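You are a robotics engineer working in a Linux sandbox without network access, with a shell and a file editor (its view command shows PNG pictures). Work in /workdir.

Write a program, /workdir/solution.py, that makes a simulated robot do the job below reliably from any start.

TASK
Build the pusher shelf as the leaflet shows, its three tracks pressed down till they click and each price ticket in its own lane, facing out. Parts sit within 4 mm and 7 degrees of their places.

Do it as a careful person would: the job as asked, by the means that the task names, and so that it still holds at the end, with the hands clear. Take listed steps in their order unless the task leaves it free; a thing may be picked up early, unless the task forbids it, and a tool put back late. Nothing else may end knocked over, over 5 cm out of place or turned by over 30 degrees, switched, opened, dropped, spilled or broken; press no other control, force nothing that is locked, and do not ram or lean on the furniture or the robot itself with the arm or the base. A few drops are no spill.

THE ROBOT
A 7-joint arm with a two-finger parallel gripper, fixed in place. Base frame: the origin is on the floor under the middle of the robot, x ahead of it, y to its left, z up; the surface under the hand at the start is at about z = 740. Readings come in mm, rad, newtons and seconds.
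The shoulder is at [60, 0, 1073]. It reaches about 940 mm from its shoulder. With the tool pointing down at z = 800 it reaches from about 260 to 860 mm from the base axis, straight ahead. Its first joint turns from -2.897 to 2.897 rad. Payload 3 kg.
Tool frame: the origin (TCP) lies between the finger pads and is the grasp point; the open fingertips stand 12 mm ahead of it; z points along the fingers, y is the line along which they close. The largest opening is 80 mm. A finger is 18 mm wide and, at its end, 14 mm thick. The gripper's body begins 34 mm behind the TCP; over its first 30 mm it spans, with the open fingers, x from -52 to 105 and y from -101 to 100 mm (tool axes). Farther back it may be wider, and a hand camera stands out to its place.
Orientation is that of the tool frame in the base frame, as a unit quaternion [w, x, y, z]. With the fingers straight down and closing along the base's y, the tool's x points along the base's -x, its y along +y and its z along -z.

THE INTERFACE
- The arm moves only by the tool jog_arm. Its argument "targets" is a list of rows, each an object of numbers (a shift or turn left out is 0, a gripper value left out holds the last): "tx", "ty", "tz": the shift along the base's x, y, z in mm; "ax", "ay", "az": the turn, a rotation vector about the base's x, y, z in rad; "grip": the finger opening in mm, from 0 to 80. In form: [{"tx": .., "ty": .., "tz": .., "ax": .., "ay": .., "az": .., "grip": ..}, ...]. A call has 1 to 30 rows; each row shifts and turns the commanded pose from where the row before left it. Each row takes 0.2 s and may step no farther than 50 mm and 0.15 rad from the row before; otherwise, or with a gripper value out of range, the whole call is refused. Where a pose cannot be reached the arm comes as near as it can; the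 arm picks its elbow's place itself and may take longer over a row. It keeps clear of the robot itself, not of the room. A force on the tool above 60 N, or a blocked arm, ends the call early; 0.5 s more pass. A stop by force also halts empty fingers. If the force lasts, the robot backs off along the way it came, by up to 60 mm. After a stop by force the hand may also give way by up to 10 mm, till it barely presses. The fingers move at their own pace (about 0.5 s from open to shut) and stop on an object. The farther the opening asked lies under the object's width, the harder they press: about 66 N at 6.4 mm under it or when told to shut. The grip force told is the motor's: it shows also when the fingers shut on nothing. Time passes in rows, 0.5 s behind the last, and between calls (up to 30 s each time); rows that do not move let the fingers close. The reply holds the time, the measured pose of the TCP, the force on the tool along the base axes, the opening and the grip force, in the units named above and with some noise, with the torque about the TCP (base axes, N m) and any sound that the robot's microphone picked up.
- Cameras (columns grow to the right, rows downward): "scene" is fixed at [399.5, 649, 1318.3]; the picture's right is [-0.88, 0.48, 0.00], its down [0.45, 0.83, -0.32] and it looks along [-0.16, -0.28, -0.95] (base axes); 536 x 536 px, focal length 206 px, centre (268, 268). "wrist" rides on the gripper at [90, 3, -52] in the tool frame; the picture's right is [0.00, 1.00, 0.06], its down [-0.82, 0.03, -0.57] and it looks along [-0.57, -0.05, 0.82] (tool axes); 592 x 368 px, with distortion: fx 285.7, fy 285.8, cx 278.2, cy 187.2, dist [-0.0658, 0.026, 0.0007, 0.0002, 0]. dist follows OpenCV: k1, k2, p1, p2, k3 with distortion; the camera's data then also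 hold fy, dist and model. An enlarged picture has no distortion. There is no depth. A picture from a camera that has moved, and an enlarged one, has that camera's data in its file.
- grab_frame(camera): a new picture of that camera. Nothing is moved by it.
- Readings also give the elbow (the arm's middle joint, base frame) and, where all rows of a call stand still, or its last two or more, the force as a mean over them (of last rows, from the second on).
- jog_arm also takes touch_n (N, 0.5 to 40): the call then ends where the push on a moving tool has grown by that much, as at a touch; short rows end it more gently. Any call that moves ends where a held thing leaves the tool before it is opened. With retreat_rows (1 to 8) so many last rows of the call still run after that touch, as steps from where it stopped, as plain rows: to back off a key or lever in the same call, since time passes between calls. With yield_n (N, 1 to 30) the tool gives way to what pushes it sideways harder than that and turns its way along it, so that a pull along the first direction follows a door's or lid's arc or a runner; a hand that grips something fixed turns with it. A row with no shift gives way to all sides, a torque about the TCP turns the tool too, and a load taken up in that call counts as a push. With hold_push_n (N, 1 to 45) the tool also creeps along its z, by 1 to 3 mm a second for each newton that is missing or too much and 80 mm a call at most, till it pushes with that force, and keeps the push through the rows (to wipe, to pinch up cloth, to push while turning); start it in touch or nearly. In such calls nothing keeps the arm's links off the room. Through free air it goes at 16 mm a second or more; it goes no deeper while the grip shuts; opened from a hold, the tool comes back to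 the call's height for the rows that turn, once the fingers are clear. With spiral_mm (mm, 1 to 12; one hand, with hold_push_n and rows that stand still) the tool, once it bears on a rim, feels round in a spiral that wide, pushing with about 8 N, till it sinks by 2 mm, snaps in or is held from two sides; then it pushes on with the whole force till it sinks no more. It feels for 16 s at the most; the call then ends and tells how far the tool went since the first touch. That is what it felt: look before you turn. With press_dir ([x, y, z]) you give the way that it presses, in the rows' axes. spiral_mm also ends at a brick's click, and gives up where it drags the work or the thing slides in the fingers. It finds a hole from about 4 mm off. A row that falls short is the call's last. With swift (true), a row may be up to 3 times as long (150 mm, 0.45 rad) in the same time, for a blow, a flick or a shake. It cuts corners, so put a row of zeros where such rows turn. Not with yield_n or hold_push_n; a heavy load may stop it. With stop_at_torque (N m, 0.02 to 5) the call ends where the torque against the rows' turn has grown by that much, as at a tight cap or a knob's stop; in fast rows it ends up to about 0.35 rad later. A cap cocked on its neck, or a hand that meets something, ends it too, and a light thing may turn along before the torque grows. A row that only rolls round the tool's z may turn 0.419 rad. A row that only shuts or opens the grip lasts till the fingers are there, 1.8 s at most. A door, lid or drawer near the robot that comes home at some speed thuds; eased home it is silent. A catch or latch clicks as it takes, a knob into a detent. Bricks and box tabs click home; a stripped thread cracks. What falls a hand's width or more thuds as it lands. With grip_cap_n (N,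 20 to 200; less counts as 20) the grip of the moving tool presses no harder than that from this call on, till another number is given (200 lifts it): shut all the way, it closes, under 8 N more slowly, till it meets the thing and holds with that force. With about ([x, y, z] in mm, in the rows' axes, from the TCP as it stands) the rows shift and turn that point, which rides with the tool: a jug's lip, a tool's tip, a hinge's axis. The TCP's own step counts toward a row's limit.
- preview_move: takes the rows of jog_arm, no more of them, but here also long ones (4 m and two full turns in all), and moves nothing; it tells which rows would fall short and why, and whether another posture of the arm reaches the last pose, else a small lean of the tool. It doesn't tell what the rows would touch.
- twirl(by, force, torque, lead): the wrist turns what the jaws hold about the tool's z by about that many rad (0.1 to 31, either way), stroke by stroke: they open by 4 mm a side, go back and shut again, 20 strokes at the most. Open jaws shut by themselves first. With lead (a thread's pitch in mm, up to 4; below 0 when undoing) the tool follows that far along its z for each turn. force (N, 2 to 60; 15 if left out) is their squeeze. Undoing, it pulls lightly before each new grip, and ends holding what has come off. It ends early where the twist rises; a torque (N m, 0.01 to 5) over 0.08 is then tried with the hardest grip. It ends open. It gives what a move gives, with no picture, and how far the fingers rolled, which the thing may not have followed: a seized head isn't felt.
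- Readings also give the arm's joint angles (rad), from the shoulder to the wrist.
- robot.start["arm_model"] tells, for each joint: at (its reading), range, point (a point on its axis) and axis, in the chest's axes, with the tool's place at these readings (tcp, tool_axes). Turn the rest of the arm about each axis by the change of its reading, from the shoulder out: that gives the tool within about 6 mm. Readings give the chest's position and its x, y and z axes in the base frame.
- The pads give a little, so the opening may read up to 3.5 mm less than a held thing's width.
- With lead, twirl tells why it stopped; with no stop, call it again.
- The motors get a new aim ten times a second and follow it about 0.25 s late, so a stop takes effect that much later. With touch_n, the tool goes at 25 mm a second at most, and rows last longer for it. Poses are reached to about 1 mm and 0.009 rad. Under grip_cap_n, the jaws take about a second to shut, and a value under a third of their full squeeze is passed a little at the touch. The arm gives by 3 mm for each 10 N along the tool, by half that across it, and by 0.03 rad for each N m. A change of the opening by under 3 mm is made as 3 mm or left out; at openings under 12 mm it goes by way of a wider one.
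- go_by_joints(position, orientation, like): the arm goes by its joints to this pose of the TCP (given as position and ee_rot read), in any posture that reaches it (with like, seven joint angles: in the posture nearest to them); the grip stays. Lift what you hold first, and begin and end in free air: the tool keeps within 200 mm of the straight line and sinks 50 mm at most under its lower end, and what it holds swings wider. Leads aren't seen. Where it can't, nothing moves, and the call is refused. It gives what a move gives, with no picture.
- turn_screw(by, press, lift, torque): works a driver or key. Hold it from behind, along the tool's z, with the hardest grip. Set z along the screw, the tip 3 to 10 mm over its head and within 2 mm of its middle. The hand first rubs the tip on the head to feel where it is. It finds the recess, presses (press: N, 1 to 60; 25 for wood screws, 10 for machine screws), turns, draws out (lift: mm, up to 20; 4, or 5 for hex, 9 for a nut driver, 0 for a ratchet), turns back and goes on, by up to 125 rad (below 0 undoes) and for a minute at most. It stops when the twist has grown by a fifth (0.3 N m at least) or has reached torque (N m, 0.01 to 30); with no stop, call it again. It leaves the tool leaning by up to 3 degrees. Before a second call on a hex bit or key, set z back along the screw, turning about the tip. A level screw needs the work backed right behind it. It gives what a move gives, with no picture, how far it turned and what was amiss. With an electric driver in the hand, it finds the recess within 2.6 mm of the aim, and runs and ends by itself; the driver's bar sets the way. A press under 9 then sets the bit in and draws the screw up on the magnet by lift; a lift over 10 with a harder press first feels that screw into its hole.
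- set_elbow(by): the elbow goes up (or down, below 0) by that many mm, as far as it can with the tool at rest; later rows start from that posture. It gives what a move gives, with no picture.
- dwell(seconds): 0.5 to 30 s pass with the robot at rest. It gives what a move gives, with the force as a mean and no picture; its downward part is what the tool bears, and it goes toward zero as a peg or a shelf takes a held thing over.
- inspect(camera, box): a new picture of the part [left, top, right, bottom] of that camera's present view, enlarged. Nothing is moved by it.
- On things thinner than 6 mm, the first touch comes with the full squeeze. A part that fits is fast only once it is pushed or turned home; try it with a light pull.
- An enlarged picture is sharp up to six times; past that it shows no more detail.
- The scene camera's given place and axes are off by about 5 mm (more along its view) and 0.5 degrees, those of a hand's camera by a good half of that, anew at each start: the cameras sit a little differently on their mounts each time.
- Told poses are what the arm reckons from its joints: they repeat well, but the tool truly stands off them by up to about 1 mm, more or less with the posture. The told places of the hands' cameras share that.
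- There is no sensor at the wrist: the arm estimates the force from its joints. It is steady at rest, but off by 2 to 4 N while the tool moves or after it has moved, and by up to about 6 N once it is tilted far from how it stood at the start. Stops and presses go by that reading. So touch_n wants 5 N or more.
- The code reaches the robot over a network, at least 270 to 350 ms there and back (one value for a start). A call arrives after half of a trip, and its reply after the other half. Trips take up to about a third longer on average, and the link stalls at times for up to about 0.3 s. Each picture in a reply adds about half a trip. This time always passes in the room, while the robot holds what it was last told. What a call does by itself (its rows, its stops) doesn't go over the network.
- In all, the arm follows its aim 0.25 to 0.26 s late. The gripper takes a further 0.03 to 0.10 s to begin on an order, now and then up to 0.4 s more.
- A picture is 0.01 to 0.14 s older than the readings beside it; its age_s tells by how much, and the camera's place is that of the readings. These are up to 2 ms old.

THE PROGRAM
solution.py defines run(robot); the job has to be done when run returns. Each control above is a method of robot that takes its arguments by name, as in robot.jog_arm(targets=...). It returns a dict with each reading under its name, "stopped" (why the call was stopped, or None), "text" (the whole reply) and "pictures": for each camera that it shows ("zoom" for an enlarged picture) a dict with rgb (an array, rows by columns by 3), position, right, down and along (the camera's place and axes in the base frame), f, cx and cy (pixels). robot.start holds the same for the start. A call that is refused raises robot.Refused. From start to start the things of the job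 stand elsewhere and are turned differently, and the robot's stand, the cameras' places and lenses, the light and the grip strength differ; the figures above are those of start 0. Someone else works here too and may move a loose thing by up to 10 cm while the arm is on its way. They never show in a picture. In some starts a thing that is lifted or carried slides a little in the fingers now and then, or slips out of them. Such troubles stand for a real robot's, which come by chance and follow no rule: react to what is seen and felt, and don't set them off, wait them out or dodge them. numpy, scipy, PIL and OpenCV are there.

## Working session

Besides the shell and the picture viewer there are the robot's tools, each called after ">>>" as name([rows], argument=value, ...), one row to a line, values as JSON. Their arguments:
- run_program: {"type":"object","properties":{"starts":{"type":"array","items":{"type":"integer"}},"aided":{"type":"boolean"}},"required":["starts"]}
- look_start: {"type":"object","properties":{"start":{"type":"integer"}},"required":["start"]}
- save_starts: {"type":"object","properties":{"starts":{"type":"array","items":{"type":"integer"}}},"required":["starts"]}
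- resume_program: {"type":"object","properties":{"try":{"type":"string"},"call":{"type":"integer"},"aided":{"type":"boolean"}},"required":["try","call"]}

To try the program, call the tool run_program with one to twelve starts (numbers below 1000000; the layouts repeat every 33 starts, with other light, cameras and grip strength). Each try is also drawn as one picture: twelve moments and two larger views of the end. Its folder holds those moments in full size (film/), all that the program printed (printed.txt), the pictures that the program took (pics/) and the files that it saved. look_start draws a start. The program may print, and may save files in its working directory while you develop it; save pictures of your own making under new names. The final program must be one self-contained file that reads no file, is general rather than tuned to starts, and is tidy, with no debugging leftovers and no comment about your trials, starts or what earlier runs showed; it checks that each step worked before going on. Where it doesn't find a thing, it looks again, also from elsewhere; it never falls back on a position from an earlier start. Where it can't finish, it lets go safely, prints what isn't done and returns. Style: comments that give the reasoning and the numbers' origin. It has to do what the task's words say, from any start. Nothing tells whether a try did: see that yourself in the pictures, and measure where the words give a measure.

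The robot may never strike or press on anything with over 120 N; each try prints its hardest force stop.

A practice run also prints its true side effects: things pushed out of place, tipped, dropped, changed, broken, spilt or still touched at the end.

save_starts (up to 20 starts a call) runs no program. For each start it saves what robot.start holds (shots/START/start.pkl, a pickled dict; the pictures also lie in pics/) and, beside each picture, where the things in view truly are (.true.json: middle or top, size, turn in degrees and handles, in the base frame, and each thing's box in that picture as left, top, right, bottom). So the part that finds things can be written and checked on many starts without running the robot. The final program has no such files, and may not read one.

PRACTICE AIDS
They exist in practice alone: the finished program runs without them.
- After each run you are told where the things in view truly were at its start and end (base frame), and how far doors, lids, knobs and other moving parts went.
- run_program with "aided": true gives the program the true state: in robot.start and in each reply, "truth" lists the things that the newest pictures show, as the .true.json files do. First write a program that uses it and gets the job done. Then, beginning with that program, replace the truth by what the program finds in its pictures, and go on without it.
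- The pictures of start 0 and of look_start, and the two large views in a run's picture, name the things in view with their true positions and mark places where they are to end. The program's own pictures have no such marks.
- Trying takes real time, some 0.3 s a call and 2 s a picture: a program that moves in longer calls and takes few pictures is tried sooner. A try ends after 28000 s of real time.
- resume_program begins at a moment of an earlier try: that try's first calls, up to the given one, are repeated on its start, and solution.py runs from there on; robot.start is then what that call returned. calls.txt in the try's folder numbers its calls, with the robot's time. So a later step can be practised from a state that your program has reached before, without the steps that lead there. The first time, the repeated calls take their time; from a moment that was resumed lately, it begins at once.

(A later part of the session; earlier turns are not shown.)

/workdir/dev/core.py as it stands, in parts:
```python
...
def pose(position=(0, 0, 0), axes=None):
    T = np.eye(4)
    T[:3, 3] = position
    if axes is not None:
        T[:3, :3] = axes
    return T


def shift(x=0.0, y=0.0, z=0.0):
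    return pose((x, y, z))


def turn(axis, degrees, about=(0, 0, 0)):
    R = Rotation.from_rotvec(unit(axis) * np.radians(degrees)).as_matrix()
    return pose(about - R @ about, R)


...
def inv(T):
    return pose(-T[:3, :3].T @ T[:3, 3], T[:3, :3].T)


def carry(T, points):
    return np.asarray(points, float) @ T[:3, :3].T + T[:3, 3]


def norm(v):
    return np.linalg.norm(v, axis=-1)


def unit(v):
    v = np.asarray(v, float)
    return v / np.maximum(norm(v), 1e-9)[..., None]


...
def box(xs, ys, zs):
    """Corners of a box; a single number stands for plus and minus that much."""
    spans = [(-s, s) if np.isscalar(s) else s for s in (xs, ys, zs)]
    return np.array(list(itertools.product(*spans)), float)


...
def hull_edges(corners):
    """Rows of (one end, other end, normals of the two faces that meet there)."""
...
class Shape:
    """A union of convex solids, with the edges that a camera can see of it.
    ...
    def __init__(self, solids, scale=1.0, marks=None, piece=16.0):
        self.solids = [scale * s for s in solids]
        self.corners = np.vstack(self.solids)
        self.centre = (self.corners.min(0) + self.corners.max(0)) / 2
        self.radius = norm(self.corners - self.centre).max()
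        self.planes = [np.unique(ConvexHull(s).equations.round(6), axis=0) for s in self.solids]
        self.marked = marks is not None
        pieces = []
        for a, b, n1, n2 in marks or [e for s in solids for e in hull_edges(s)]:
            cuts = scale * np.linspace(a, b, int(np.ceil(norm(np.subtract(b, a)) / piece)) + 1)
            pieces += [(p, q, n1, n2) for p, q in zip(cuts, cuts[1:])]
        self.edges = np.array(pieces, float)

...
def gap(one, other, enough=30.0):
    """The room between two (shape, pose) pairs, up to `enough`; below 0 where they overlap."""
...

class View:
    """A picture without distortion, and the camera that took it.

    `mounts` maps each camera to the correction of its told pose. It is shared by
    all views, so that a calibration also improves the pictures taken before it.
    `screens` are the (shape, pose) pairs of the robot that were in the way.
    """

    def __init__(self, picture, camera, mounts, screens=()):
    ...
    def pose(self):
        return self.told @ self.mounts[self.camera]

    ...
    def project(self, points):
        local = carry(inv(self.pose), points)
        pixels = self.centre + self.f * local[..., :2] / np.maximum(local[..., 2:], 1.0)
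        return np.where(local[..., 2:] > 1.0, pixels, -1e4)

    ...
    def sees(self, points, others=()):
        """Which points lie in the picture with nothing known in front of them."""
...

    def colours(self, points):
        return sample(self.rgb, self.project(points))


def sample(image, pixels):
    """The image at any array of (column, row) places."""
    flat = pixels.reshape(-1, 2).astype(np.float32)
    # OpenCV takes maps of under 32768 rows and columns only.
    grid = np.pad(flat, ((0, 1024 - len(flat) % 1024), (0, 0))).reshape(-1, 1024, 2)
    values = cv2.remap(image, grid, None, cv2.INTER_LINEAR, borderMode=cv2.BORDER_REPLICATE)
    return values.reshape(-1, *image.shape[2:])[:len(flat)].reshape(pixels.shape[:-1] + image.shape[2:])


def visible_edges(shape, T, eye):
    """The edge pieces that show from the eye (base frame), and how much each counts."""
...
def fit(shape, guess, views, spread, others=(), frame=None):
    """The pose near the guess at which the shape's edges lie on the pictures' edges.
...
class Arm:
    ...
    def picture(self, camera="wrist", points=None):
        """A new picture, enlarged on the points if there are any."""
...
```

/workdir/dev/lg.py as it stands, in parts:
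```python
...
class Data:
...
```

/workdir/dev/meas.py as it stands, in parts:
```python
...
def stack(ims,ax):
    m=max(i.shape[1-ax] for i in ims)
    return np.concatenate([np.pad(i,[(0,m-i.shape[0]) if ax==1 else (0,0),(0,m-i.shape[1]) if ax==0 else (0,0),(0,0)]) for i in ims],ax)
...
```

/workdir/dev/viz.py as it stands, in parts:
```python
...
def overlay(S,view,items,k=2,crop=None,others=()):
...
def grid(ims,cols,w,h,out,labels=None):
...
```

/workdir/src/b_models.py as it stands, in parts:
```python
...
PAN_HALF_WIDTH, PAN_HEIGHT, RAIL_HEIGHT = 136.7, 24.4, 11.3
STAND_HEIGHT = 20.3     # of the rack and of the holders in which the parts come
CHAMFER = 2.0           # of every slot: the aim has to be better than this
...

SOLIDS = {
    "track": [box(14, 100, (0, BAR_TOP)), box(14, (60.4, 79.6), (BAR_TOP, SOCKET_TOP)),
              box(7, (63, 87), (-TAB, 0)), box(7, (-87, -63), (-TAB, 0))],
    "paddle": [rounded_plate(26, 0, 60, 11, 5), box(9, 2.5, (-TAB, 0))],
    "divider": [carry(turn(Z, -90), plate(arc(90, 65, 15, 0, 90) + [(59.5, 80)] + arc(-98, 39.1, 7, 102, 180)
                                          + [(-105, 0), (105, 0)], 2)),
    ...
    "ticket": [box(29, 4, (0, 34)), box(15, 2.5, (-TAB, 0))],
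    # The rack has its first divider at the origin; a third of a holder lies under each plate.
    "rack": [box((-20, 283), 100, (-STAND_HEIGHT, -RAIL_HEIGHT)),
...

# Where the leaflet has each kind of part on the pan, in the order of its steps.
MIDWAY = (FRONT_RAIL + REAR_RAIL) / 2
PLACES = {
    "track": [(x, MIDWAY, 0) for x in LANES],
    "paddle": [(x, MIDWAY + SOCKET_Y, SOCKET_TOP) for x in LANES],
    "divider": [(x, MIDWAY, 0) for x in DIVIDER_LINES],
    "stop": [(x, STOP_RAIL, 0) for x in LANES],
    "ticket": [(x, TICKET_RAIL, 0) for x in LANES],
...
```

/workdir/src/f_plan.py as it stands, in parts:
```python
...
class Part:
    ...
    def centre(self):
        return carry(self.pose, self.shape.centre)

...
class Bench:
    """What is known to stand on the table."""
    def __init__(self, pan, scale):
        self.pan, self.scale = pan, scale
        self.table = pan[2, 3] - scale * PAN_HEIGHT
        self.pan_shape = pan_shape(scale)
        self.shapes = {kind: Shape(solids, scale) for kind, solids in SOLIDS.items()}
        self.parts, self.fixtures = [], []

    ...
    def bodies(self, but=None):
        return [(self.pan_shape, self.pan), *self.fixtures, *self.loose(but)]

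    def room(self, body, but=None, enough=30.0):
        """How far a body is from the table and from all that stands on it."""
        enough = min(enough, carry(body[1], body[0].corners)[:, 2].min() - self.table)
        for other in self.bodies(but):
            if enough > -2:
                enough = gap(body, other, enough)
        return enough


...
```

View /tmp/a.png

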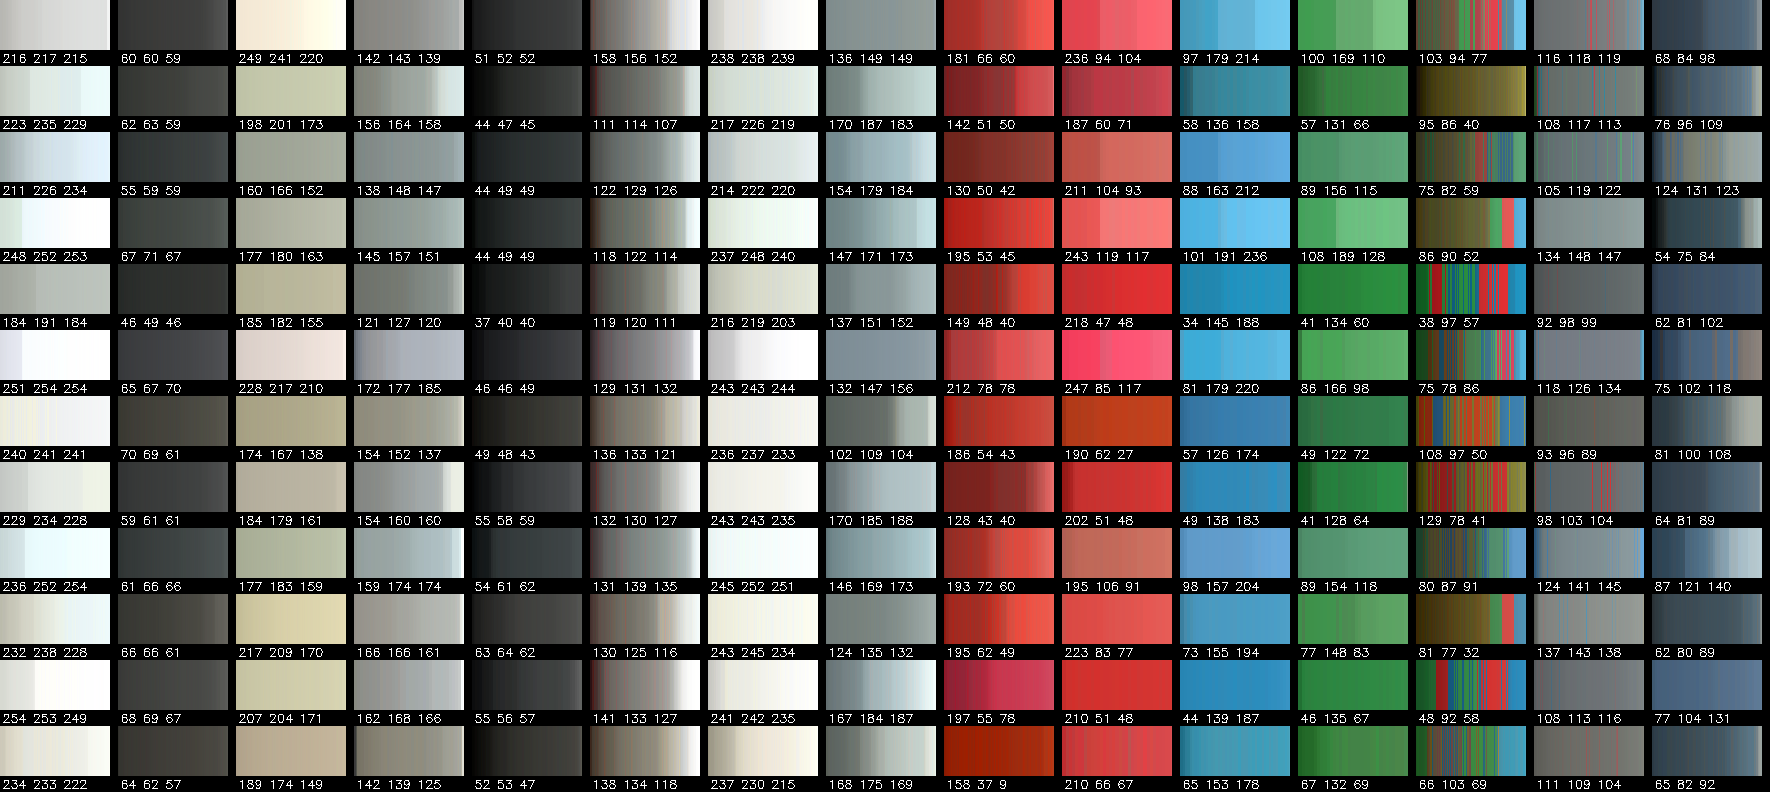

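```bash
cd /workdir && python - <<'E'
s=open('src/b_models.py').read()
a=s.index('    # The rack has'); b=s.index('# Where the leaflet has each')
s=s[:a]+'''    # These stand on the table, at z = 0. The rack has its first slot at x = 0.
    "rack": [box((-14, 283), 99.5, (0, 8.5)), box((-14, 283), (57, 93), (8.5, SEAT)), box((-14, 283), (-93, -57), (8.5, SEAT))],
    "holder": [box(135.5, 25.5, (0, 16.5))],
    "leaflet": [carry(SHEET, box(210, (0, 300), (-2, 0)))],
}
# Where the parts sit in the rack and in the holders, as they come.
SLOTS = {"divider": ("rack", (0, 35, 70, 105)), "track": ("rack", (155, 210, 265)),
         **dict.fromkeys(("paddle", "stop", "ticket"), ("holder", (-88.2, 0, 88.2)))}

# Points of each thing, and the colours that may show there.
BLACK, PALE, RED, GREEN, BLUE, YELLOW = 1, 2, 4, 8, 16, 32
TICKET_COLOURS = {"red": RED, "green": GREEN, "blue": BLUE}
PAINTS = {
    "track": [(box(6, (-85, 40), (5, 7)), PALE), (box(8, (66, 74), (20, 22)), BLACK)],
    "paddle": [(box(19, 1, (8, 52)), RED)],
    "divider": [(box(0, 85, (8, 35)), PALE)],
    "stop": [(box(22, 1, (8, 42)), PALE | BLUE)],
    "ticket": [(box(25, 1, (5, 31)), RED | GREEN | BLUE | YELLOW)],
    "rack": [(box((130, 240), 75, (19, 20)), BLUE)],
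    "holder": [(box(44, 20, (15, 16)), PALE | BLACK)],
    "leaflet": [(carry(SHEET, box(205, (20, 290), 0)), PALE)],
}

'''+s[b:]
s=s.replace("STAND_HEIGHT = 20.3     # of the rack and of the holders in which the parts come","SEAT = 20.4             # of a part's shoulder over the table, in the rack or in a holder")
s=s.replace("\nSOLIDS = {","SHEET = shift(z=2) @ turn(X, 60)    # the leaflet's face, from the middle of its lower edge\n\nSOLIDS = {")
open('src/b_models.py','w').write(s)

s=open('src/c_fit.py').read()
a=s.index('    def colours(self'); b=s.index('def sample(')
s=s[:a]+'''    def rays(self, pixels):
        """Directions through the pixels, one mm deep."""
        return np.concatenate([(pixels - self.centre) / self.f, np.ones_like(pixels[..., :1])], -1) @ self.pose[:3, :3].T

    @functools.cached_property
    def colours(self):
        """Each pixel's colour. The ratios lie midway between the kit's paints and its greys."""
        smooth = cv2.GaussianBlur(self.rgb, (0, 0), 0.8) + 8
        r, g, b = smooth.transpose(2, 0, 1)
        tests = [(r > 1.5 * g) & (r > 1.35 * b), (g > 1.3 * r) & (g > 1.12 * b), (b > 1.25 * r) & (b > 0.9 * g),
                 np.minimum(r, g) > 1.6 * b, smooth.max(2) < 92]
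        return np.select(tests, [RED, GREEN, BLUE, YELLOW, BLACK], PALE).astype(np.uint8)

    def colours_at(self, points, others=()):
        """The colours at those of the points that can be seen."""
        columns, rows = np.rint(self.project(points[self.sees(points, others)])).astype(int).T
        return self.colours[rows, columns]

    @functools.cached_property
    def edge_maps(self):
        """For each direction, how clearly (0 to 1) an edge runs that way through each pixel."""
        gx, gy = (cv2.Sobel(self.log, cv2.CV_32F, *order, scale=0.25) for order in ((1, 0), (0, 1)))
        xx, yy, xy = (cv2.GaussianBlur((a * b).mean(2), (0, 0), 0.7) for a, b in ((gx, gx), (gy, gy), (gx, gy)))
        power = np.hypot(xx - yy, 2 * xy)
        # A third of any picture is blank, and shows how grainy the camera is.
        strength = power / (power + max(0.015 ** 2, 8 * np.percentile(power, 30)))
        doubled = np.arctan2(-2 * xy, yy - xx)
        return np.array([strength * np.maximum(np.cos(doubled - 2 * np.pi * k / DIRECTIONS), 0) ** 4
                         for k in range(DIRECTIONS)], np.float32)

    @functools.cached_property
    def segments(self):
        """The ends of the straight edges in the picture, in brightness and in hue."""
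        detector = cv2.createLineSegmentDetector(cv2.LSD_REFINE_STD, 1.0, 0.6, 0.9)
        layers = self.log.mean(2) - 3.2, self.log[..., 0] - self.log[..., 2] + 1.2
        found = [detector.detect(np.clip(105 * layer, 0, 255).astype(np.uint8))[0] for layer in layers]
        ends = np.vstack([np.zeros((0, 2, 2))] + [f.reshape(-1, 2, 2) for f in found if f is not None])
        return ends[norm(ends[:, 1] - ends[:, 0]) > 11]


def direction_of(step):
    """The number of the edge map that belongs to a step in the picture."""
    return np.rint(np.arctan2(step[..., 1], step[..., 0]) * (DIRECTIONS / np.pi)).astype(np.int32) % DIRECTIONS


'''+s[b:]
s=s.replace("class View:","DIRECTIONS = 12     # of edges in a picture, over half a turn\n\n\nclass View:")
open('src/c_fit.py','w').write(s)
E
git init -q 2>/dev/null; mv src/d_find.py src/d1_pan.py; cat > src/d2_search.py <<'E'
# ----------------------------------------------------------------------------
# Searching for a thing that may be anywhere, in any pose
# ----------------------------------------------------------------------------

class Remainder:
    """What is left of a view once the things already known are accounted for.

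    Its maps tell how much an edge at a pixel speaks for a new thing: nothing where
    a known thing explains it, little where edges are so dense that one lies there
    by chance, and less than nothing where there is none.
    """

    def __init__(self, view, known, printed):
        self.view = view
        depth = np.full(view.rgb.shape[:2], np.inf, np.float32)
        explained = np.zeros(view.edge_maps.shape, np.uint8)
        for body in [*view.screens, *printed]:
            explained[:, self._cover(depth, *body)] = 1
        for body in known:
            self._cover(depth, *body)
        self.depth = cv2.dilate(depth, np.ones((3, 3))) + 4
        for shape, T in known:
            ends = visible_edges(shape, T, view.eye)[0][:, :2]
            for a, b in view.project(ends[self._locate(carry(inv(view.pose), ends.mean(1)))[1]]):
                for k in direction_of(b - a) + np.arange(-1, 2):
                    cv2.line(explained[k % DIRECTIONS], *np.rint([4 * a, 4 * b]).astype(int).tolist(), 1, 3, shift=2)
        self.coarse, self.fine = (np.array([self._worth(edges, size) for edges in view.edge_maps]) * (1 - 0.8 * explained)
                                  .astype(np.float32) for size in (7, 3))
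        ends = view.segments
        columns, rows = np.clip(np.rint(np.linspace(ends[:, 0], ends[:, 1], 9)), 0, view.size - 1).astype(int).T
        self.segments = ends[explained[direction_of(ends[:, 1] - ends[:, 0])[:, None], rows, columns].mean(1) < 0.7]

    def _cover(self, depth, shape, T):
        """Enter a body into the depth picture, and return the pixels that it covers."""
        view, covered = self.view, np.zeros(depth.shape, bool)
        for solid, planes in zip(shape.solids, shape.planes):
            outline = np.rint(view.project(carry(T, solid))).astype(np.int32)
            if abs(outline).max() < 9000:
                rows, columns = np.nonzero(cv2.fillConvexPoly(np.zeros(depth.shape, np.uint8), cv2.convexHull(outline), 1))
                heights = planes[:, :3] @ carry(inv(T), view.eye) + planes[:, 3]
                closing = -view.rays(np.c_[columns, rows] + 0.0) @ T[:3, :3] @ planes[:, :3].T
                hits = (np.maximum(heights, 0) / np.maximum(closing, 1e-6)).max(1)
                depth[rows, columns] = np.minimum(depth[rows, columns], hits)
                covered[rows, columns] = True
        return covered

    @staticmethod
    def _worth(edges, size):
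        near = cv2.dilate(edges, cv2.getStructuringElement(cv2.MORPH_ELLIPSE, (size, size)))
        return near - 0.3 - 0.5 * cv2.blur(near, (21, 21))

    def _locate(self, local):
        """For points in the camera's frame: the flat index of their pixel, and whether they show."""
        view, z = self.view, local[..., 2]
        zoom = view.f / np.maximum(z, 1)
        column, row = ((local[..., k] * zoom + float(view.centre[k] + 0.5)).astype(np.int32) for k in (0, 1))
        inside = (z > 1) & (column > 1) & (row > 1) & (column < view.size[0] - 2) & (row < view.size[1] - 2)
        index = (row * int(view.size[0]) + column) * inside
        return index, inside & (z < self.depth.take(index))

    def edges_at(self, local, along, maps):
        """The worth of edges at these points and directions (camera's frame), and which of them show."""
        index, shown = self._locate(local)
        direction = direction_of(along[..., :2] * local[..., 2:] - local[..., :2] * along[..., 2:])
        return maps.take(index + direction * self.depth.size) * shown, shown

    def evidence(self, edges, poses, fine):
        """For each pose, the summed worth of a shape's edge pieces, and how many of them show."""
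        M = (inv(self.view.pose) @ poses).astype(np.float32)
        turns, origins = M[:, :3, :3].transpose(0, 2, 1), M[:, None, :3, 3]
        a, b, n1, n2 = edges.astype(np.float32).transpose(1, 0, 2)
        eyes = -(origins @ M[:, :3, :3])[:, 0]
        face1, face2 = (eyes @ n.T > np.sum(a * n, 1) for n in (n1, n2))
        weight = ((face1 != face2) + np.float32(0.5) * (face1 & face2 & (np.sum(n1 * n2, 1) < 0.5))) * np.minimum(norm(b - a) / 8, 1)
        worth, shown = self.edges_at((a + b) / 2 @ turns + origins, (b - a) @ turns, self.fine if fine else self.coarse)
        return np.sum(worth * weight, 1), np.sum(shown * weight, 1)

    def paint(self, points, colours, poses):
        """For each pose, how many of the points have one of the colours, and how many show."""
        M = (inv(self.view.pose) @ poses).astype(np.float32)
        index, shown = self._locate(points.astype(np.float32) @ M[:, :3, :3].transpose(0, 2, 1) + M[:, None, :3, 3])
        return np.sum(shown & (self.view.colours.take(index) & colours > 0), 1), shown.sum(1)


class Search:
    """Finds things in a set of views.

    Straight edges that nothing known explains are located in space; a shape is
    laid along them with each of its own edges; the poses that the pictures bear
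    out best are fitted.
    """

    def __init__(self, views, bench, but=None):
        self.views, self.bench, self.but = views, bench, but
        self.known = bench.bodies(but)
        self.remainders = [Remainder(view, self.known, bench.fixtures["leaflet"]) for view in views]

    def support(self, lines):
        """How well lines in space agree with all views."""
        total = 0
        for remainder in self.remainders:
            ends = carry(inv(remainder.view.pose), lines).astype(np.float32)
            points = np.linspace(ends[..., 0, :], ends[..., 1, :], 9)[1:-1]
            total = total + remainder.edges_at(points, ends[..., 1, :] - ends[..., 0, :], remainder.fine)[0].mean(0)
        return total

    def best_lines(self, lines, count):
        """The best supported of the lines, without doubles."""
        merit = self.support(lines) * np.sqrt(norm(lines[:, 1] - lines[:, 0]))
        lines, kept = lines[np.argsort(-merit)[:np.sum(merit > 0)]], []
        while len(lines) and len(kept) < count:
            kept.append(lines[0])
            along, ends = lines[0, 1] - lines[0, 0], lines - lines[0].mean(0)
            lines = lines[(norm(np.cross(ends, unit(along))).max(1) > 2.5) | (abs(ends @ unit(along)).max(1) > norm(along) / 2 + 10)]
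        return np.reshape(kept, (-1, 2, 3))

    def level_lines(self, heights):
        """Lines in space, taking the views' segments to be level at one of the heights."""
        lines = []
        for remainder, height in itertools.product(self.remainders, heights):
            eye, rays = remainder.view.eye, remainder.view.rays(remainder.segments)
            rays = rays[rays[..., 2].max(1) < -0.1]
            lines.append(eye + rays * (height - eye[2]) / rays[..., 2:])
        return np.vstack(lines)

    @functools.cached_property
    def free_lines(self):
        """Lines in space, from all pairs of segments that can be the same edge in two views."""
        lines = [np.zeros((0, 2, 3))]
        for one, other in itertools.combinations(self.remainders, 2):
            a, b = one.view.rays(one.segments), other.view.rays(other.segments)
            base = other.view.eye - one.view.eye
            planes_a, planes_b = unit(np.cross(a[:, 0], a[:, 1])), unit(np.cross(b[:, 0], b[:, 1]))
            # Planes that cross at under 8 degrees tell too little about the depth.
            i, j = np.nonzero(abs(planes_a @ planes_b.T) < 0.99)
            with np.errstate(divide="ignore", invalid="ignore"):
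                p = a[i] * (planes_b[j] @ base)[:, None, None] / (a[i] @ planes_b[j, :, None])
                q = base - b[j] * (planes_a[i] @ base)[:, None, None] / (b[j] @ planes_a[i, :, None])
                along, length = unit(p[:, 1] - p[:, 0]), norm(p[:, 1] - p[:, 0])
                span = ((q - p[:, :1]) @ along[..., None])[..., 0]
                shared = np.clip(span, 0, length[:, None])
                alike = np.ptp(shared, axis=1) > 0.35 * np.maximum(length, np.ptp(span, axis=1))
                lines.append((one.view.eye + p[:, :1] + shared[..., None] * along[:, None])[alike])
        lines = np.vstack(lines)
        heights = lines[..., 2] - self.bench.table
        return lines[(heights.min(1) > -3) & (heights.max(1) < 150)]

    def painted(self, kind, scale, poses):
        """Which poses have the thing's colours in most of the places that show."""
        right = np.ones(len(poses), bool)
        for points, colours in PAINTS[kind]:
            hits, shown = np.sum([r.paint(scale * points, colours, poses[right]) for r in self.remainders], 0)
            right[right] = hits > 0.55 * shown
        return right

    def evidence(self, edges, poses, fine=False):
        chunks = np.array_split(poses, len(poses) * len(edges) // 100000 + 1)
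        return np.hstack([np.sum([r.evidence(edges, chunk, fine) for r in self.remainders], 0) for chunk in chunks])

    def fits(self, kind, shape, poses, spread, count):
        """Fit the most promising of the poses. Gives the plausible results, best first."""
        poses = poses[self.painted(kind, shape.scale, poses)]
        for edges, kept in ((shape.edges[::3], 4000), (shape.edges, 1000)):
            poses = poses[np.argsort(-self.evidence(edges, poses)[0])[:kept]]
        results = []
        for _ in range(count):
            if len(poses):
                result = fit(shape, poses[0], self.views, spread, self.known)
                (result.evidence,), (shown,) = self.evidence(shape.edges, result.pose[None], fine=True)
                result.clearness = result.evidence / max(shown, 10)
                if self.painted(kind, shape.scale, result.pose[None]) and self.bench.room((shape, result.pose), self.but, 0) > -3.5:
                    results.append(result)
                poses = poses[norm(np.c_[shape.corners[::3], np.ones(len(shape.corners[::3]))] @ (poses - poses[0]).transpose(0, 2, 1)).max(1) > 12]
        return sorted(results, key=lambda result: -result.evidence)


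def frames_along(origins, directions, up):
    """Frames with x along the directions and z as near to `up` as can be."""
    x = unit(directions)
    y = unit(np.cross(up, x))
    frames = np.tile(np.eye(4), (len(x), 1, 1))
    frames[:, :3] = np.stack([x, y, np.cross(x, y), origins], 2)
    return frames


def poses_along(shape, lines, rolls):
    """All poses that lay a long edge of the shape on one of the lines, rolled about it by any of the angles."""
    lines = np.vstack([lines, lines[:, ::-1]])
    frames, lengths = frames_along(lines[:, 0], lines[:, 1] - lines[:, 0], Z), norm(lines[:, 1] - lines[:, 0])
    rolled = np.array([turn(X, roll) for roll in rolls])
    poses = [np.zeros((0, 4, 4), np.float32)]
    for a, b, _, _ in (edge for solid in shape.solids for edge in hull_edges(solid)):
        edge = norm(b - a)
        back = inv(frames_along([a], [b - a], Z if abs(b - a)[2] < 0.9 * edge else X)[0])
        for frame, length in zip(frames, lengths):
            # A line may be only a piece of the edge: it can lie anywhere along it.
            if edge > 30 and max(0.25 * edge, 18) < length < edge + 14:
                slides = [shift(-slide) @ back for slide in np.linspace(0, edge - length, int(abs(edge - length) / 7) + 2)]
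                poses.append(((frame @ rolled)[:, None] @ slides).reshape(-1, 4, 4).astype(np.float32))
    return np.vstack(poses)


E
python - <<'E'
s=open('/workdir/src/a_geom.py').read()
s=s.replace("        self.solids = [scale * s for s in solids]\n","        self.scale = scale\n        self.solids = [scale * s for s in solids]\n")
open('/workdir/src/a_geom.py','w').write(s)
s=open('/workdir/src/f_plan.py').read()
s=s.replace("self.parts, self.fixtures = [], []",'self.parts = []\n        self.fixtures = {"leaflet": [], "rack": [], "holder": []}').replace("*self.fixtures, *self","*itertools.chain(*self.fixtures.values()), *self")
open('/workdir/src/f_plan.py','w').write(s)
E
cat > mk.sh <<'E'
cd /workdir; cat src/[a-z]*_*.py > dev/core.py
E
cat > dev/t_find.py <<'E'
from lg import *
import time
for s in map(int,sys.argv[1:]):
    D=Data(s); B=Bench(D.pan,D.scale); k=D.scale; t0=time.time(); print('==',s)
    def show(n,fs,m): print(n,' '.join('%.0f/%.2f/%.2f'%(f.evidence,f.clearness,f.quality) for f in fs[:m]),'%.0fs'%(time.time()-t0),flush=True)
    def upright(se,sh,hs):
        L=se.level_lines(B.table+np.array(hs)); L=se.best_lines(L[(norm(L[:,1]-L[:,0])>60)&(norm(L-D.pan[:3,3]).max(1)<750)],150)
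        P=poses_along(sh,L,[0]); return P[(P[:,2,2]>.999)&(abs(P[:,2,3]-B.table)<1)]
    se=Search(D.leaf+[D.sv[0],D.sv[3]],B); fs=[]
    for sc in (.92,.96,1,1.04,1.08):
        sh=Shape(SOLIDS['leaflet'],sc); r=se.fits('leaflet',sh,upright(se,sh,[2*sc,sh.corners[:,2].max()]),(8,8,1,.1,.1,1.5),2)
        for f in r: f.shape=sh
        fs+=r
    fs.sort(key=lambda f:-f.evidence); show('leaf %s'%[f.shape.scale for f in fs[:3]],fs,3); B.fixtures['leaflet'].append((fs[0].shape,fs[0].pose))
    def take(fs,sh):
        out=[]
        for f in fs:
            if all(gap((sh,f.pose),(sh,g.pose),0)>-1 and norm(carry(f.pose,sh.centre)-carry(g.pose,sh.centre))>20 for g in out): out.append(f)
        return out
    for kind,n in (('rack',1),('holder',3)):
        se=Search(D.sv,B); sh=B.shapes[kind]
        fs=take(se.fits(kind,sh,upright(se,sh,np.unique(sh.corners[:,2])),(4,4,.5,.05,.05,1),6*n),sh); show(kind,fs,n+2)
        B.fixtures[kind]=[(sh,f.pose) for f in fs[:n]]
    for kind in ('divider','paddle','ticket','stop','track'):
        se=Search(D.sv,B); sh=B.shapes[kind]; n=len(PLACES[kind])
        P=np.array([T@shift(k*x,0,k*SEAT)@turn(Z,y) for _,T in B.fixtures[SLOTS[kind][0]] for x in SLOTS[kind][1] for y in ((0,180) if kind in('track','divider') else (0,))])
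        fs=se.fits(kind,sh,P,(2,2,1,1,.3,3 if SLOTS[kind][0]=='holder' else .5),20)
        if kind=='track':
            L=se.free_lines; L=se.best_lines(L[norm(L[:,1]-L[:,0])>50],60); P=poses_along(sh,L,range(0,360,15))
            low=(P[:,2,:3]@sh.corners.T).min(1)+P[:,2,3]-B.table; P=P[(low>-5)&(low<40)]
            fs=sorted(fs+se.fits(kind,sh,P,(3,3,3,2,2,1.5),20),key=lambda f:-f.evidence)
        fs=take(fs,sh); err=[min(norm(carry(f.pose,sh.centre)-t['centre']) for t in D.truth if kind in t['name']) for f in fs[:n]]
        show(f'{kind} {np.array(err).round(1)}',fs,n+1); B.parts+=[Part(kind,sh,f.pose) for f in fs[:n]]
    grid([overlay(S,v,B.bodies(),2,others=B.bodies()[:0]) for v in D.leaf+[D.sv[1],D.sv[4],D.sv[5]]],2,960,600,f'/tmp/f{s}.png')
E
sh mk.sh; (python dev/t_find.py 2 7 > /tmp/1.txt 2>&1 & python dev/t_find.py 16 26; wait; cat /tmp/1.txt)
```

```text
== 16
leaf [0.96, 0.96, 0.92] 65/0.37/0.94 65/0.37/0.94 37/0.21/0.78 3s
rack -29/-0.04/0.37 5s
holder 54/0.29/0.82 45/0.26/0.75 39/0.25/0.76 37/0.27/0.69 36/0.20/0.39 8s
divider []  9s
paddle []  10s
ticket []  11s
stop []  11s
track [1.6 0.2] 38/0.14/0.69 33/0.12/0.78 15s
== 26
leaf [0.92, 0.92, 0.96] 74/0.36/0.83 74/0.36/0.83 56/0.27/0.55 3s
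rack 59/0.07/0.60 2/0.00/0.51 5s
holder 56/0.25/0.73 51/0.26/0.71 47/0.25/0.80 45/0.19/0.46 43/0.24/0.68 8s
divider []  9s
paddle []  10s
ticket []  10s
stop []  11s
track [407.5] 27/0.06/0.44 15s
== 2
leaf [1.08, 1.08, 1.04] 56/0.29/0.81 56/0.29/0.81 33/0.17/0.79 3s
rack 64/0.09/0.59 5s
holder 58/0.30/0.83 51/0.26/0.78 44/0.28/0.89 34/0.26/0.70 30/0.21/0.64 7s
divider []  8s
paddle []  9s
ticket []  10s
stop []  11s
track [  18.  1120.4] 22/0.13/0.49 6/0.03/0.36 14s
== 7
leaf [0.96, 0.96, 0.92] 91/0.39/0.67 91/0.39/0.67 48/0.20/0.67 3s
rack 31/0.04/0.55 -20/-0.02/0.33 5s
holder 47/0.25/0.76 39/0.29/0.71 35/0.19/0.71 34/0.22/0.75 33/0.21/0.63 7s
divider []  9s
paddle []  9s
ticket []  10s
stop []  11s
track [11.8 96.3] 17/0.09/0.57 16/0.05/0.48 14s
```

View /tmp/f26.png

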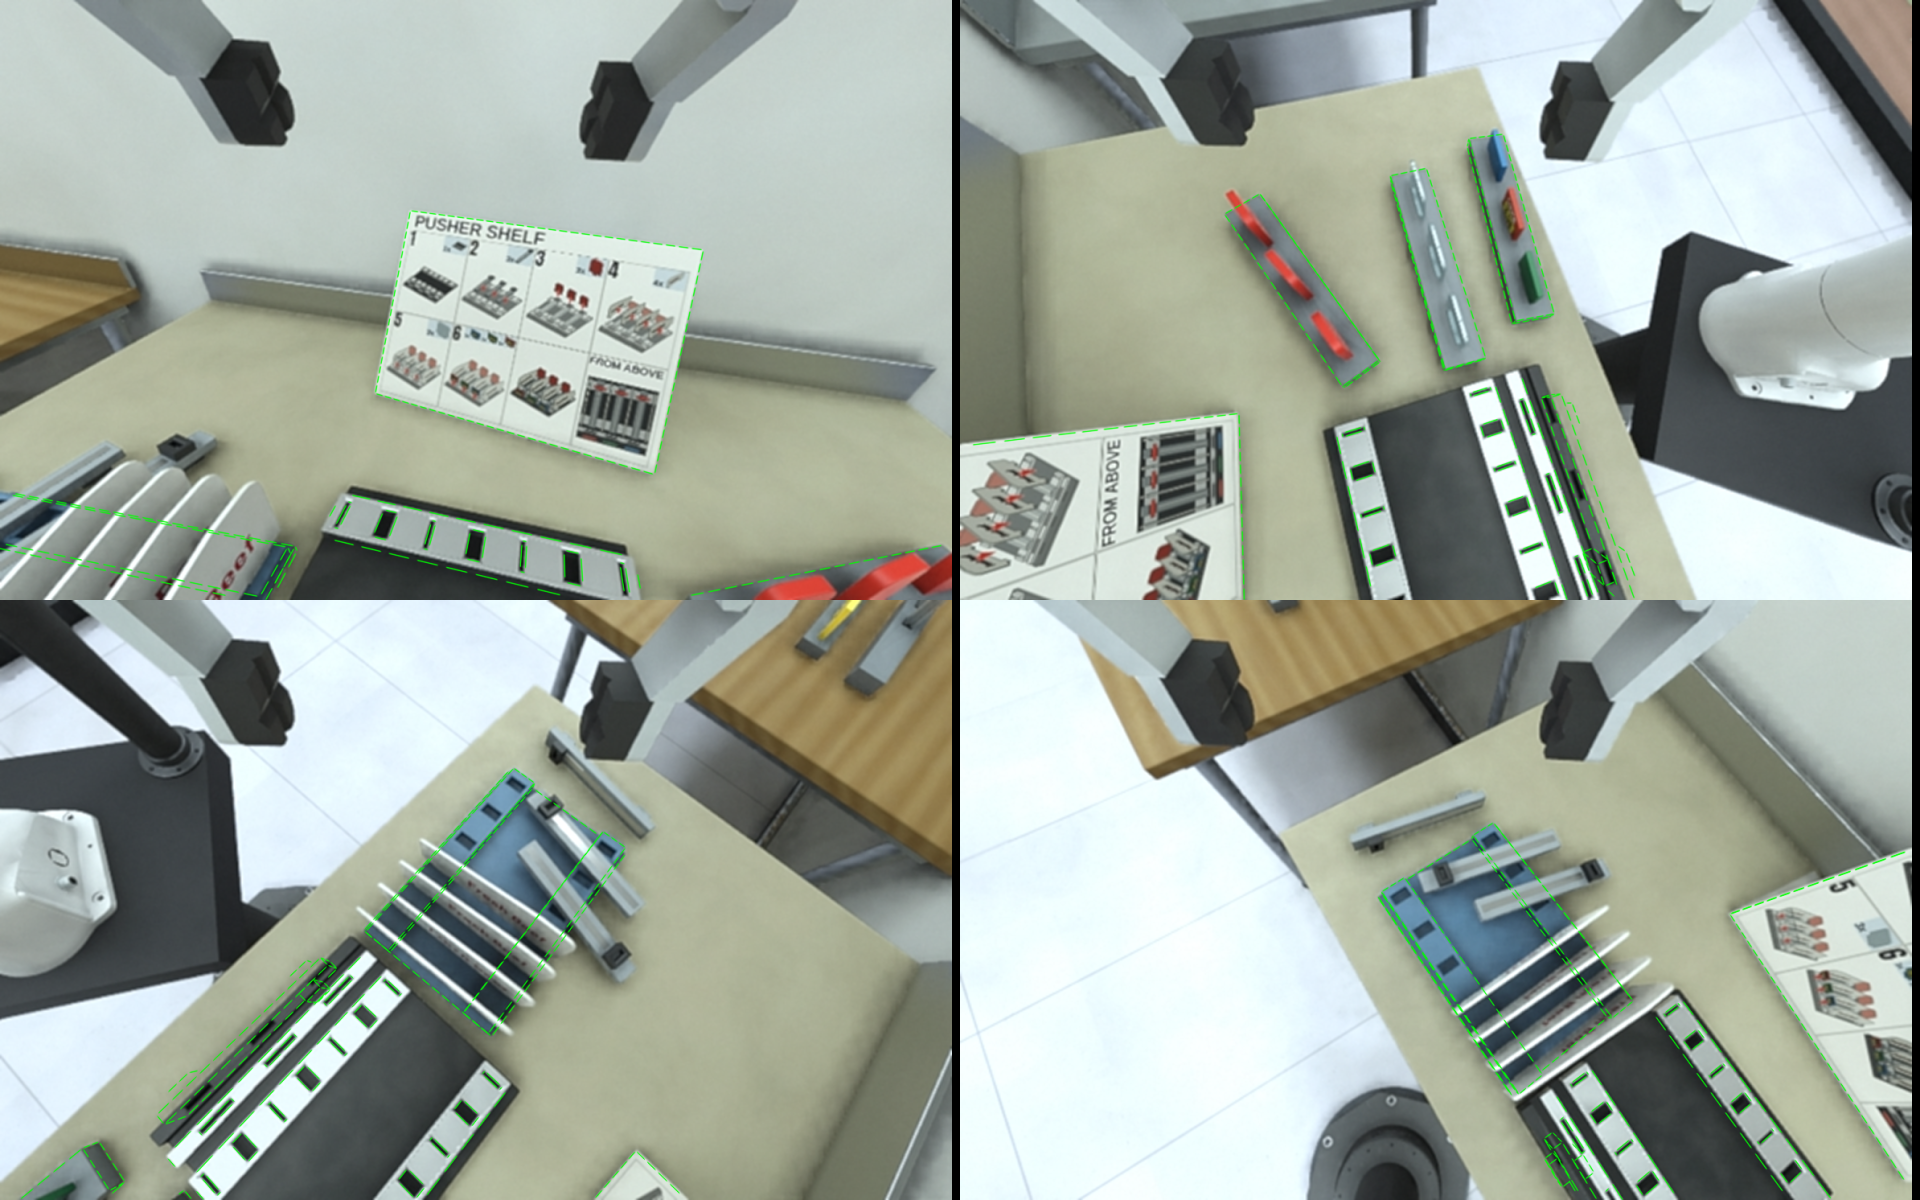

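```bash
cd /workdir && python - <<'E'
s=open('src/a_geom.py').read()
s=s.replace('''    @functools.cached_property
    def skeleton''','''    @functools.cached_property
    def bare(self):
        """Without marks, and without the tabs under z = 0: no shape has the slots that they go into."""
        return Shape([s for s in self.solids if self.marked or s[:, 2].max() > 0])

    @functools.cached_property
    def skeleton''')
open('src/a_geom.py','w').write(s)
s=open('src/d2_search.py').read()
s=s.replace("self.bench.room((shape, result.pose)","self.bench.room((shape.bare, result.pose)")
s=s.replace("        for shape, T in known:\n            ends","        for shape, T in known + [(shape.bare, T) for shape, T in known if shape.marked]:\n            ends")
open('src/d2_search.py','w').write(s)
s=open('dev/t_find.py').read()
s=s.replace("""sh=B.shapes[kind]
        fs=take(se.fits(kind,sh,upright(se,sh,np.unique(sh.corners[:,2]))""","""sh=B.shapes[kind] if kind!='rack' else Shape(SOLIDS['rack']+[SOLIDS['divider'][0]+(x,0,SEAT) for x in SLOTS['divider'][1]],k)
        fs=take(se.fits(kind,sh,upright(se,B.shapes[kind],np.unique(B.shapes[kind].corners[:,2]))""").replace("[(sh,f.pose) for f in fs[:n]]","[(B.shapes[kind],f.pose) for f in fs[:n]]")
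open('dev/t_find.py','w').write(s)
s=open('src/f_plan.py').read()
s=s.replace("if enough > -2:","if enough > -4:")
open('src/f_plan.py','w').write(s)
E
export OMP_NUM_THREADS=1 OPENBLAS_NUM_THREADS=1; sh mk.sh; (python dev/t_find.py 2 3 7 9 12 15 > /tmp/1.txt 2>&1 & python dev/t_find.py 16 25 26 27 28 29; wait; cat /tmp/1.txt)
```

```text
== 16
leaf [0.96, 0.96, 0.92] 65/0.37/0.94 65/0.37/0.94 37/0.21/0.78 2s
rack 24/0.01/0.57 5s
holder 54/0.29/0.82 45/0.26/0.75 39/0.25/0.76 30/0.16/0.73 7s
divider [1.3 0.8 7.2 7.4] 64/0.24/0.77 55/0.21/0.73 34/0.14/0.72 18/0.08/0.69 7s
paddle [1.2 0.7 0.4] 26/0.26/0.76 25/0.26/0.74 20/0.22/0.78 5/0.05/0.58 8s
ticket [0.9 0.6 0.2] 20/0.24/0.78 18/0.23/0.82 17/0.22/0.76 2/0.04/0.69 9s
stop [1.1 0.7 0.5] 18/0.20/0.76 17/0.20/0.73 15/0.16/0.81 -0/-0.00/0.59 10s
track [0.6 0.9] 45/0.19/0.85 37/0.17/0.80 13s
== 25
leaf [0.96, 0.96, 0.92] 90/0.38/0.97 90/0.38/0.97 20/0.08/0.45 2s
rack 238/0.18/0.78 -53/-0.04/0.40 5s
holder 58/0.28/0.85 51/0.28/0.78 44/0.27/0.76 26/0.13/0.74 3/0.02/0.41 6s
divider [1.  1.4 1.  1.1] 48/0.23/0.81 40/0.21/0.87 40/0.20/0.86 40/0.19/0.82 7s
paddle [1.8 1.6 1.6] 25/0.26/0.84 21/0.24/0.86 15/0.25/0.84 9/0.08/0.60 8s
ticket [0.8 1.3 0.6] 26/0.24/0.75 23/0.24/0.79 21/0.26/0.84 1/0.01/0.45 8s
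stop [1.4 2.2 1.2] 19/0.18/0.87 19/0.21/0.84 17/0.20/0.88 5/0.06/0.66 9s
track [1.  1.4] 50/0.20/0.71 47/0.21/0.82 12s
== 26
leaf [0.92, 0.92, 0.96] 74/0.36/0.83 74/0.36/0.83 56/0.27/0.55 2s
rack 251/0.14/0.75 104/0.06/0.56 5s
holder 56/0.25/0.73 51/0.26/0.71 47/0.25/0.80 8/0.03/0.39 8/0.03/0.40 7s
divider [0.7 1.4 1.2 1.4] 60/0.22/0.74 56/0.22/0.73 45/0.17/0.76 42/0.16/0.72 8s
paddle [0.8 1.2 1.3] 34/0.26/0.75 31/0.27/0.63 27/0.21/0.77 8s
ticket [1.9 1.5 2.2] 19/0.24/0.74 17/0.20/0.80 15/0.19/0.79 2/0.03/0.76 9s
stop [1.4 1.3 1.3] 23/0.19/0.71 16/0.16/0.73 13/0.15/0.76 -1/-0.01/0.48 10s
track [1.9 1.2] 62/0.22/0.75 60/0.20/0.75 13s
== 27
leaf [1, 1, 0.92] 53/0.29/0.79 53/0.29/0.79 42/0.23/0.79 3s
rack 251/0.19/0.74 5s
holder 58/0.28/0.86 55/0.29/0.86 51/0.30/0.90 28/0.14/0.73 6s
divider [0.9 1.7 2.2 1.9] 51/0.26/0.81 44/0.23/0.82 37/0.20/0.84 35/0.20/0.86 7s
paddle [2.1 2.7 2.1] 29/0.23/0.76 24/0.22/0.78 24/0.25/0.78 9/0.10/0.64 8s
ticket [2.5 2.5 2. ] 21/0.26/0.87 21/0.27/0.88 19/0.25/0.83 2/0.04/0.00 9s
stop [1.4 1.8 1.8] 18/0.15/0.72 15/0.15/0.68 15/0.18/0.69 3/0.04/0.64 10s
track [2.4 1.4 1.8] 57/0.22/0.78 47/0.20/0.80 44/0.20/0.78 12s
== 28
leaf [1.04, 1.04, 0.92] 66/0.35/0.90 66/0.35/0.90 42/0.22/0.86 3s
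rack 283/0.19/0.82 136/0.09/0.65 5s
holder 53/0.30/0.91 51/0.30/0.87 49/0.29/0.80 -9/-0.06/0.30 6s
divider [1.4 1.6 1.3 1.8] 55/0.24/0.84 52/0.22/0.84 52/0.25/0.92 43/0.20/0.83 7s
paddle [0.8 0.9 1.6] 25/0.26/0.87 24/0.26/0.86 24/0.22/0.88 3/0.03/0.52 8s
ticket [1.3 1.4 1.3] 20/0.26/0.90 19/0.24/0.87 18/0.23/0.91 2/0.04/0.36 9s
stop [2.2 1.3 1.8] 20/0.23/0.90 19/0.22/0.82 17/0.20/0.84 3/0.03/0.49 9s
track [2.5 1.8] 59/0.23/0.79 48/0.22/0.90 12s
== 29
leaf [1.04, 1.04, 1] 68/0.38/0.76 68/0.38/0.76 56/0.30/0.77 2s
rack 286/0.18/0.79 5s
holder 52/0.27/0.80 47/0.26/0.83 43/0.28/0.85 26/0.14/0.72 -3/-0.01/0.43 6s
divider [1.5 1.  1.6 1.1] 61/0.27/0.90 54/0.25/0.83 52/0.22/0.82 49/0.22/0.84 7s
paddle [1.7 2.6 1.7] 30/0.25/0.81 27/0.27/0.75 24/0.25/0.79 15/0.16/0.65 8s
ticket [2.2 2.3 1.9] 28/0.28/0.89 18/0.24/0.89 15/0.19/0.91 1/0.02/0.86 8s
stop [1.4 1.  0.7] 17/0.20/0.90 16/0.19/0.91 15/0.18/0.86 4/0.05/0.68 9s
track [1.4 2.2 1.9] 70/0.23/0.81 51/0.18/0.86 37/0.17/0.85 12s
== 2
leaf [1.08, 1.08, 1.04] 56/0.29/0.81 56/0.29/0.81 33/0.17/0.79 3s
rack 219/0.15/0.70 5s
holder 58/0.30/0.83 51/0.26/0.78 45/0.29/0.89 6s
divider [0.9 1.1 1.1 1.3] 53/0.24/0.72 46/0.21/0.79 35/0.17/0.73 27/0.13/0.72 7s
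paddle [0.7 1.2 0.7] 28/0.24/0.79 26/0.27/0.72 24/0.26/0.75 13/0.13/0.44 8s
ticket [1.1 0.6 1.2] 18/0.22/0.78 17/0.22/0.84 16/0.21/0.81 1/0.03/0.00 9s
stop [0.4 0.9 1.1] 22/0.20/0.84 18/0.20/0.77 14/0.15/0.77 1/0.01/0.53 9s
track [1.3 0.6 0.8] 46/0.21/0.79 45/0.20/0.81 41/0.19/0.79 12s
== 3
leaf [1, 1, 1.04] 51/0.21/0.75 51/0.21/0.75 46/0.20/0.67 3s
rack 260/0.18/0.84 84/0.06/0.64 5s
holder 62/0.32/0.87 51/0.28/0.78 48/0.29/0.81 24/0.12/0.76 6s
divider [0.9 0.7 0.8 1.1] 59/0.28/0.91 46/0.21/0.88 43/0.20/0.83 38/0.18/0.90 7s
paddle [1.2 1.  0.5] 25/0.26/0.82 25/0.26/0.86 24/0.26/0.82 8s
ticket [1.4 0.6 1. ] 21/0.21/0.83 21/0.23/0.84 16/0.20/0.87 1/0.03/0.52 9s
stop [1.2 0.8 0.8] 22/0.19/0.89 20/0.22/0.90 17/0.18/0.91 2/0.03/0.49 10s
track [3.1 1.  0.5] 58/0.20/0.73 56/0.24/0.84 53/0.19/0.82 12s
== 7
leaf [0.96, 0.96, 0.92] 91/0.39/0.67 91/0.39/0.67 48/0.20/0.67 2s
rack 215/0.13/0.68 80/0.05/0.55 5s
holder 47/0.25/0.76 35/0.19/0.71 34/0.22/0.75 23/0.12/0.67 6s
divider [1.5 1.5 0.7 0.8] 57/0.22/0.70 46/0.20/0.65 44/0.18/0.67 40/0.16/0.66 7s
paddle [2.6 1.9 1.7] 24/0.22/0.67 24/0.26/0.71 23/0.24/0.71 13/0.14/0.61 8s
ticket [0.9 1.  1.1] 19/0.24/0.85 15/0.18/0.78 12/0.16/0.79 9s
stop [2.2 2.5 2.5] 17/0.18/0.78 17/0.19/0.79 16/0.18/0.77 3/0.04/0.45 10s
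track [1.4 1.6 2. ] 54/0.19/0.73 46/0.16/0.68 39/0.16/0.73 13s
== 9
leaf [0.92, 0.92, 0.96] 60/0.24/0.65 56/0.22/0.64 38/0.15/0.56 2s
rack 258/0.16/0.78 5s
holder 51/0.24/0.77 48/0.21/0.78 41/0.25/0.86 14/0.07/0.45 6s
divider [0.9 0.7 0.5 0.4] 54/0.24/0.89 49/0.21/0.82 48/0.20/0.84 46/0.18/0.81 7s
paddle [1.5 1.1 0.8] 33/0.29/0.77 33/0.26/0.80 31/0.26/0.86 7/0.08/0.60 8s
ticket [0.9 0.9 0.6] 23/0.30/0.88 19/0.25/0.82 17/0.22/0.80 1/0.01/0.74 9s
stop [0.8 1.  0.9] 21/0.20/0.82 19/0.16/0.80 14/0.13/0.82 3/0.05/0.53 9s
track [0.9 1.1] 51/0.19/0.83 50/0.20/0.80 13s
== 12
leaf [0.96, 0.96, 0.92] 80/0.36/0.90 79/0.36/0.90 22/0.10/0.70 3s
rack 226/0.18/0.77 5s
holder 57/0.32/0.86 48/0.29/0.72 44/0.29/0.78 6s
divider [1.7 1.5 1.4 2.1] 49/0.26/0.82 49/0.26/0.79 34/0.19/0.88 31/0.18/0.86 7s
paddle [0.8 0.5 0.8] 22/0.24/0.84 21/0.24/0.82 18/0.20/0.82 8/0.09/0.53 8s
ticket [1.1 1.4 0.9] 19/0.21/0.85 19/0.24/0.86 16/0.20/0.85 1/0.02/0.00 9s
stop [1.3 1.8 1.6] 19/0.22/0.90 19/0.20/0.85 17/0.20/0.87 2/0.03/0.53 9s
track [  2.    1.4 503.5] 57/0.20/0.81 43/0.21/0.81 -1/-0.00/0.32 12s
== 15
leaf [1.04, 1.04, 0.92] 86/0.37/0.90 86/0.37/0.90 50/0.18/0.76 3s
rack 305/0.18/0.80 119/0.07/0.61 5s
holder 59/0.29/0.88 50/0.29/0.86 46/0.30/0.87 35/0.17/0.82 7s
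divider [1.7 2.  1.8 2. ] 65/0.25/0.84 56/0.22/0.81 53/0.21/0.83 52/0.20/0.79 8s
paddle [1.7 1.5 1.3] 26/0.28/0.80 21/0.22/0.85 19/0.20/0.86 10/0.11/0.63 9s
ticket [1.2 0.7 0.4] 18/0.23/0.84 18/0.22/0.90 17/0.21/0.81 2/0.04/0.73 9s
stop [1.1 0.8 0.9] 24/0.22/0.88 23/0.19/0.89 17/0.19/0.83 1/0.01/0.58 10s
track [2.] 67/0.22/0.74 13s
```

```bash
cd /workdir && cat >> dev/t_find.py <<'E'
    ims=[]
    for t in D.truth:
        if 'track' in t['name'] and min(norm(p.centre-t['centre']) for p in B.parts)>5:
            c=np.array(t['centre']); d=norm(P[:,:3,:3]@sh.centre+P[:,:3,3]-c); Q=P[d<6]; ok=se.painted('track',k,Q)
            F=se.free_lines; dl=lambda L:(norm(np.cross(c-L[:,0],unit(L[:,1]-L[:,0])))<20)&(norm(L.mean(1)-c)<100)
            print('missed',c,'lines',dl(F).sum(),dl(L).sum(),len(L),'poses',len(Q),ok.sum(),np.sort(se.evidence(sh.edges,Q)[0])[-1:],np.sort(se.evidence(sh.edges,Q[ok])[0])[-1:],'views',[int(v.sees(c[None])[0]) for v in D.sv])
            if ok.any():
                f=fit(sh,Q[ok][np.argmax(se.evidence(sh.edges,Q[ok])[0])],D.sv,(3,3,3,2,2,1.5),se.known); print('   fit',f.quality,se.painted('track',k,f.pose[None]),B.room((sh.bare,f.pose)),norm(carry(f.pose,sh.centre)-c))
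E
export OMP_NUM_THREADS=1 OPENBLAS_NUM_THREADS=1; (python dev/t_find.py 9 12 15 > /tmp/1.txt 2>&1 & python dev/t_find.py 16 25 26 28; wait; cat /tmp/1.txt) | grep -E "==|missed|fit|Error"
```

```text
== 16
missed [451. 779. 769.] lines 25 3 60 poses 12 8 [41.72] [41.72] views [0, 0, 0, 1, 1, 1, 0]
   fit 0.6284701245475265 [ True] -4.035241604264847 3.200074446004583
== 25
missed [765. 533. 751.] lines 25 0 60 poses 0 0 [] [] views [0, 0, 0, 1, 1, 1, 1]
== 26
missed [ 17. 777. 755.] lines 50 3 60 poses 10 1 [51.02] [46.38] views [0, 0, 0, 1, 1, 1, 1]
   fit 0.6677562060404835 [ True] -4.7117905842548 3.8205475240553217
== 28
missed [799. 323. 760.] lines 17 0 60 poses 0 0 [] [] views [1, 0, 0, 1, 0, 0, 0]
== 9
missed [ 85. 757. 765.] lines 70 0 60 poses 0 0 [] [] views [0, 0, 0, 1, 1, 1, 1]
== 12
missed [408. 756. 764.] lines 19 0 60 poses 0 0 [] [] views [0, 0, 0, 1, 1, 1, 0]
== 15
missed [461. 518. 745.] lines 43 1 60 poses 0 0 [] [] views [1, 0, 1, 1, 1, 1, 0]
missed [ 44. 690. 745.] lines 27 2 60 poses 7 0 [75.01] [] views [0, 0, 0, 1, 1, 1, 1]
```

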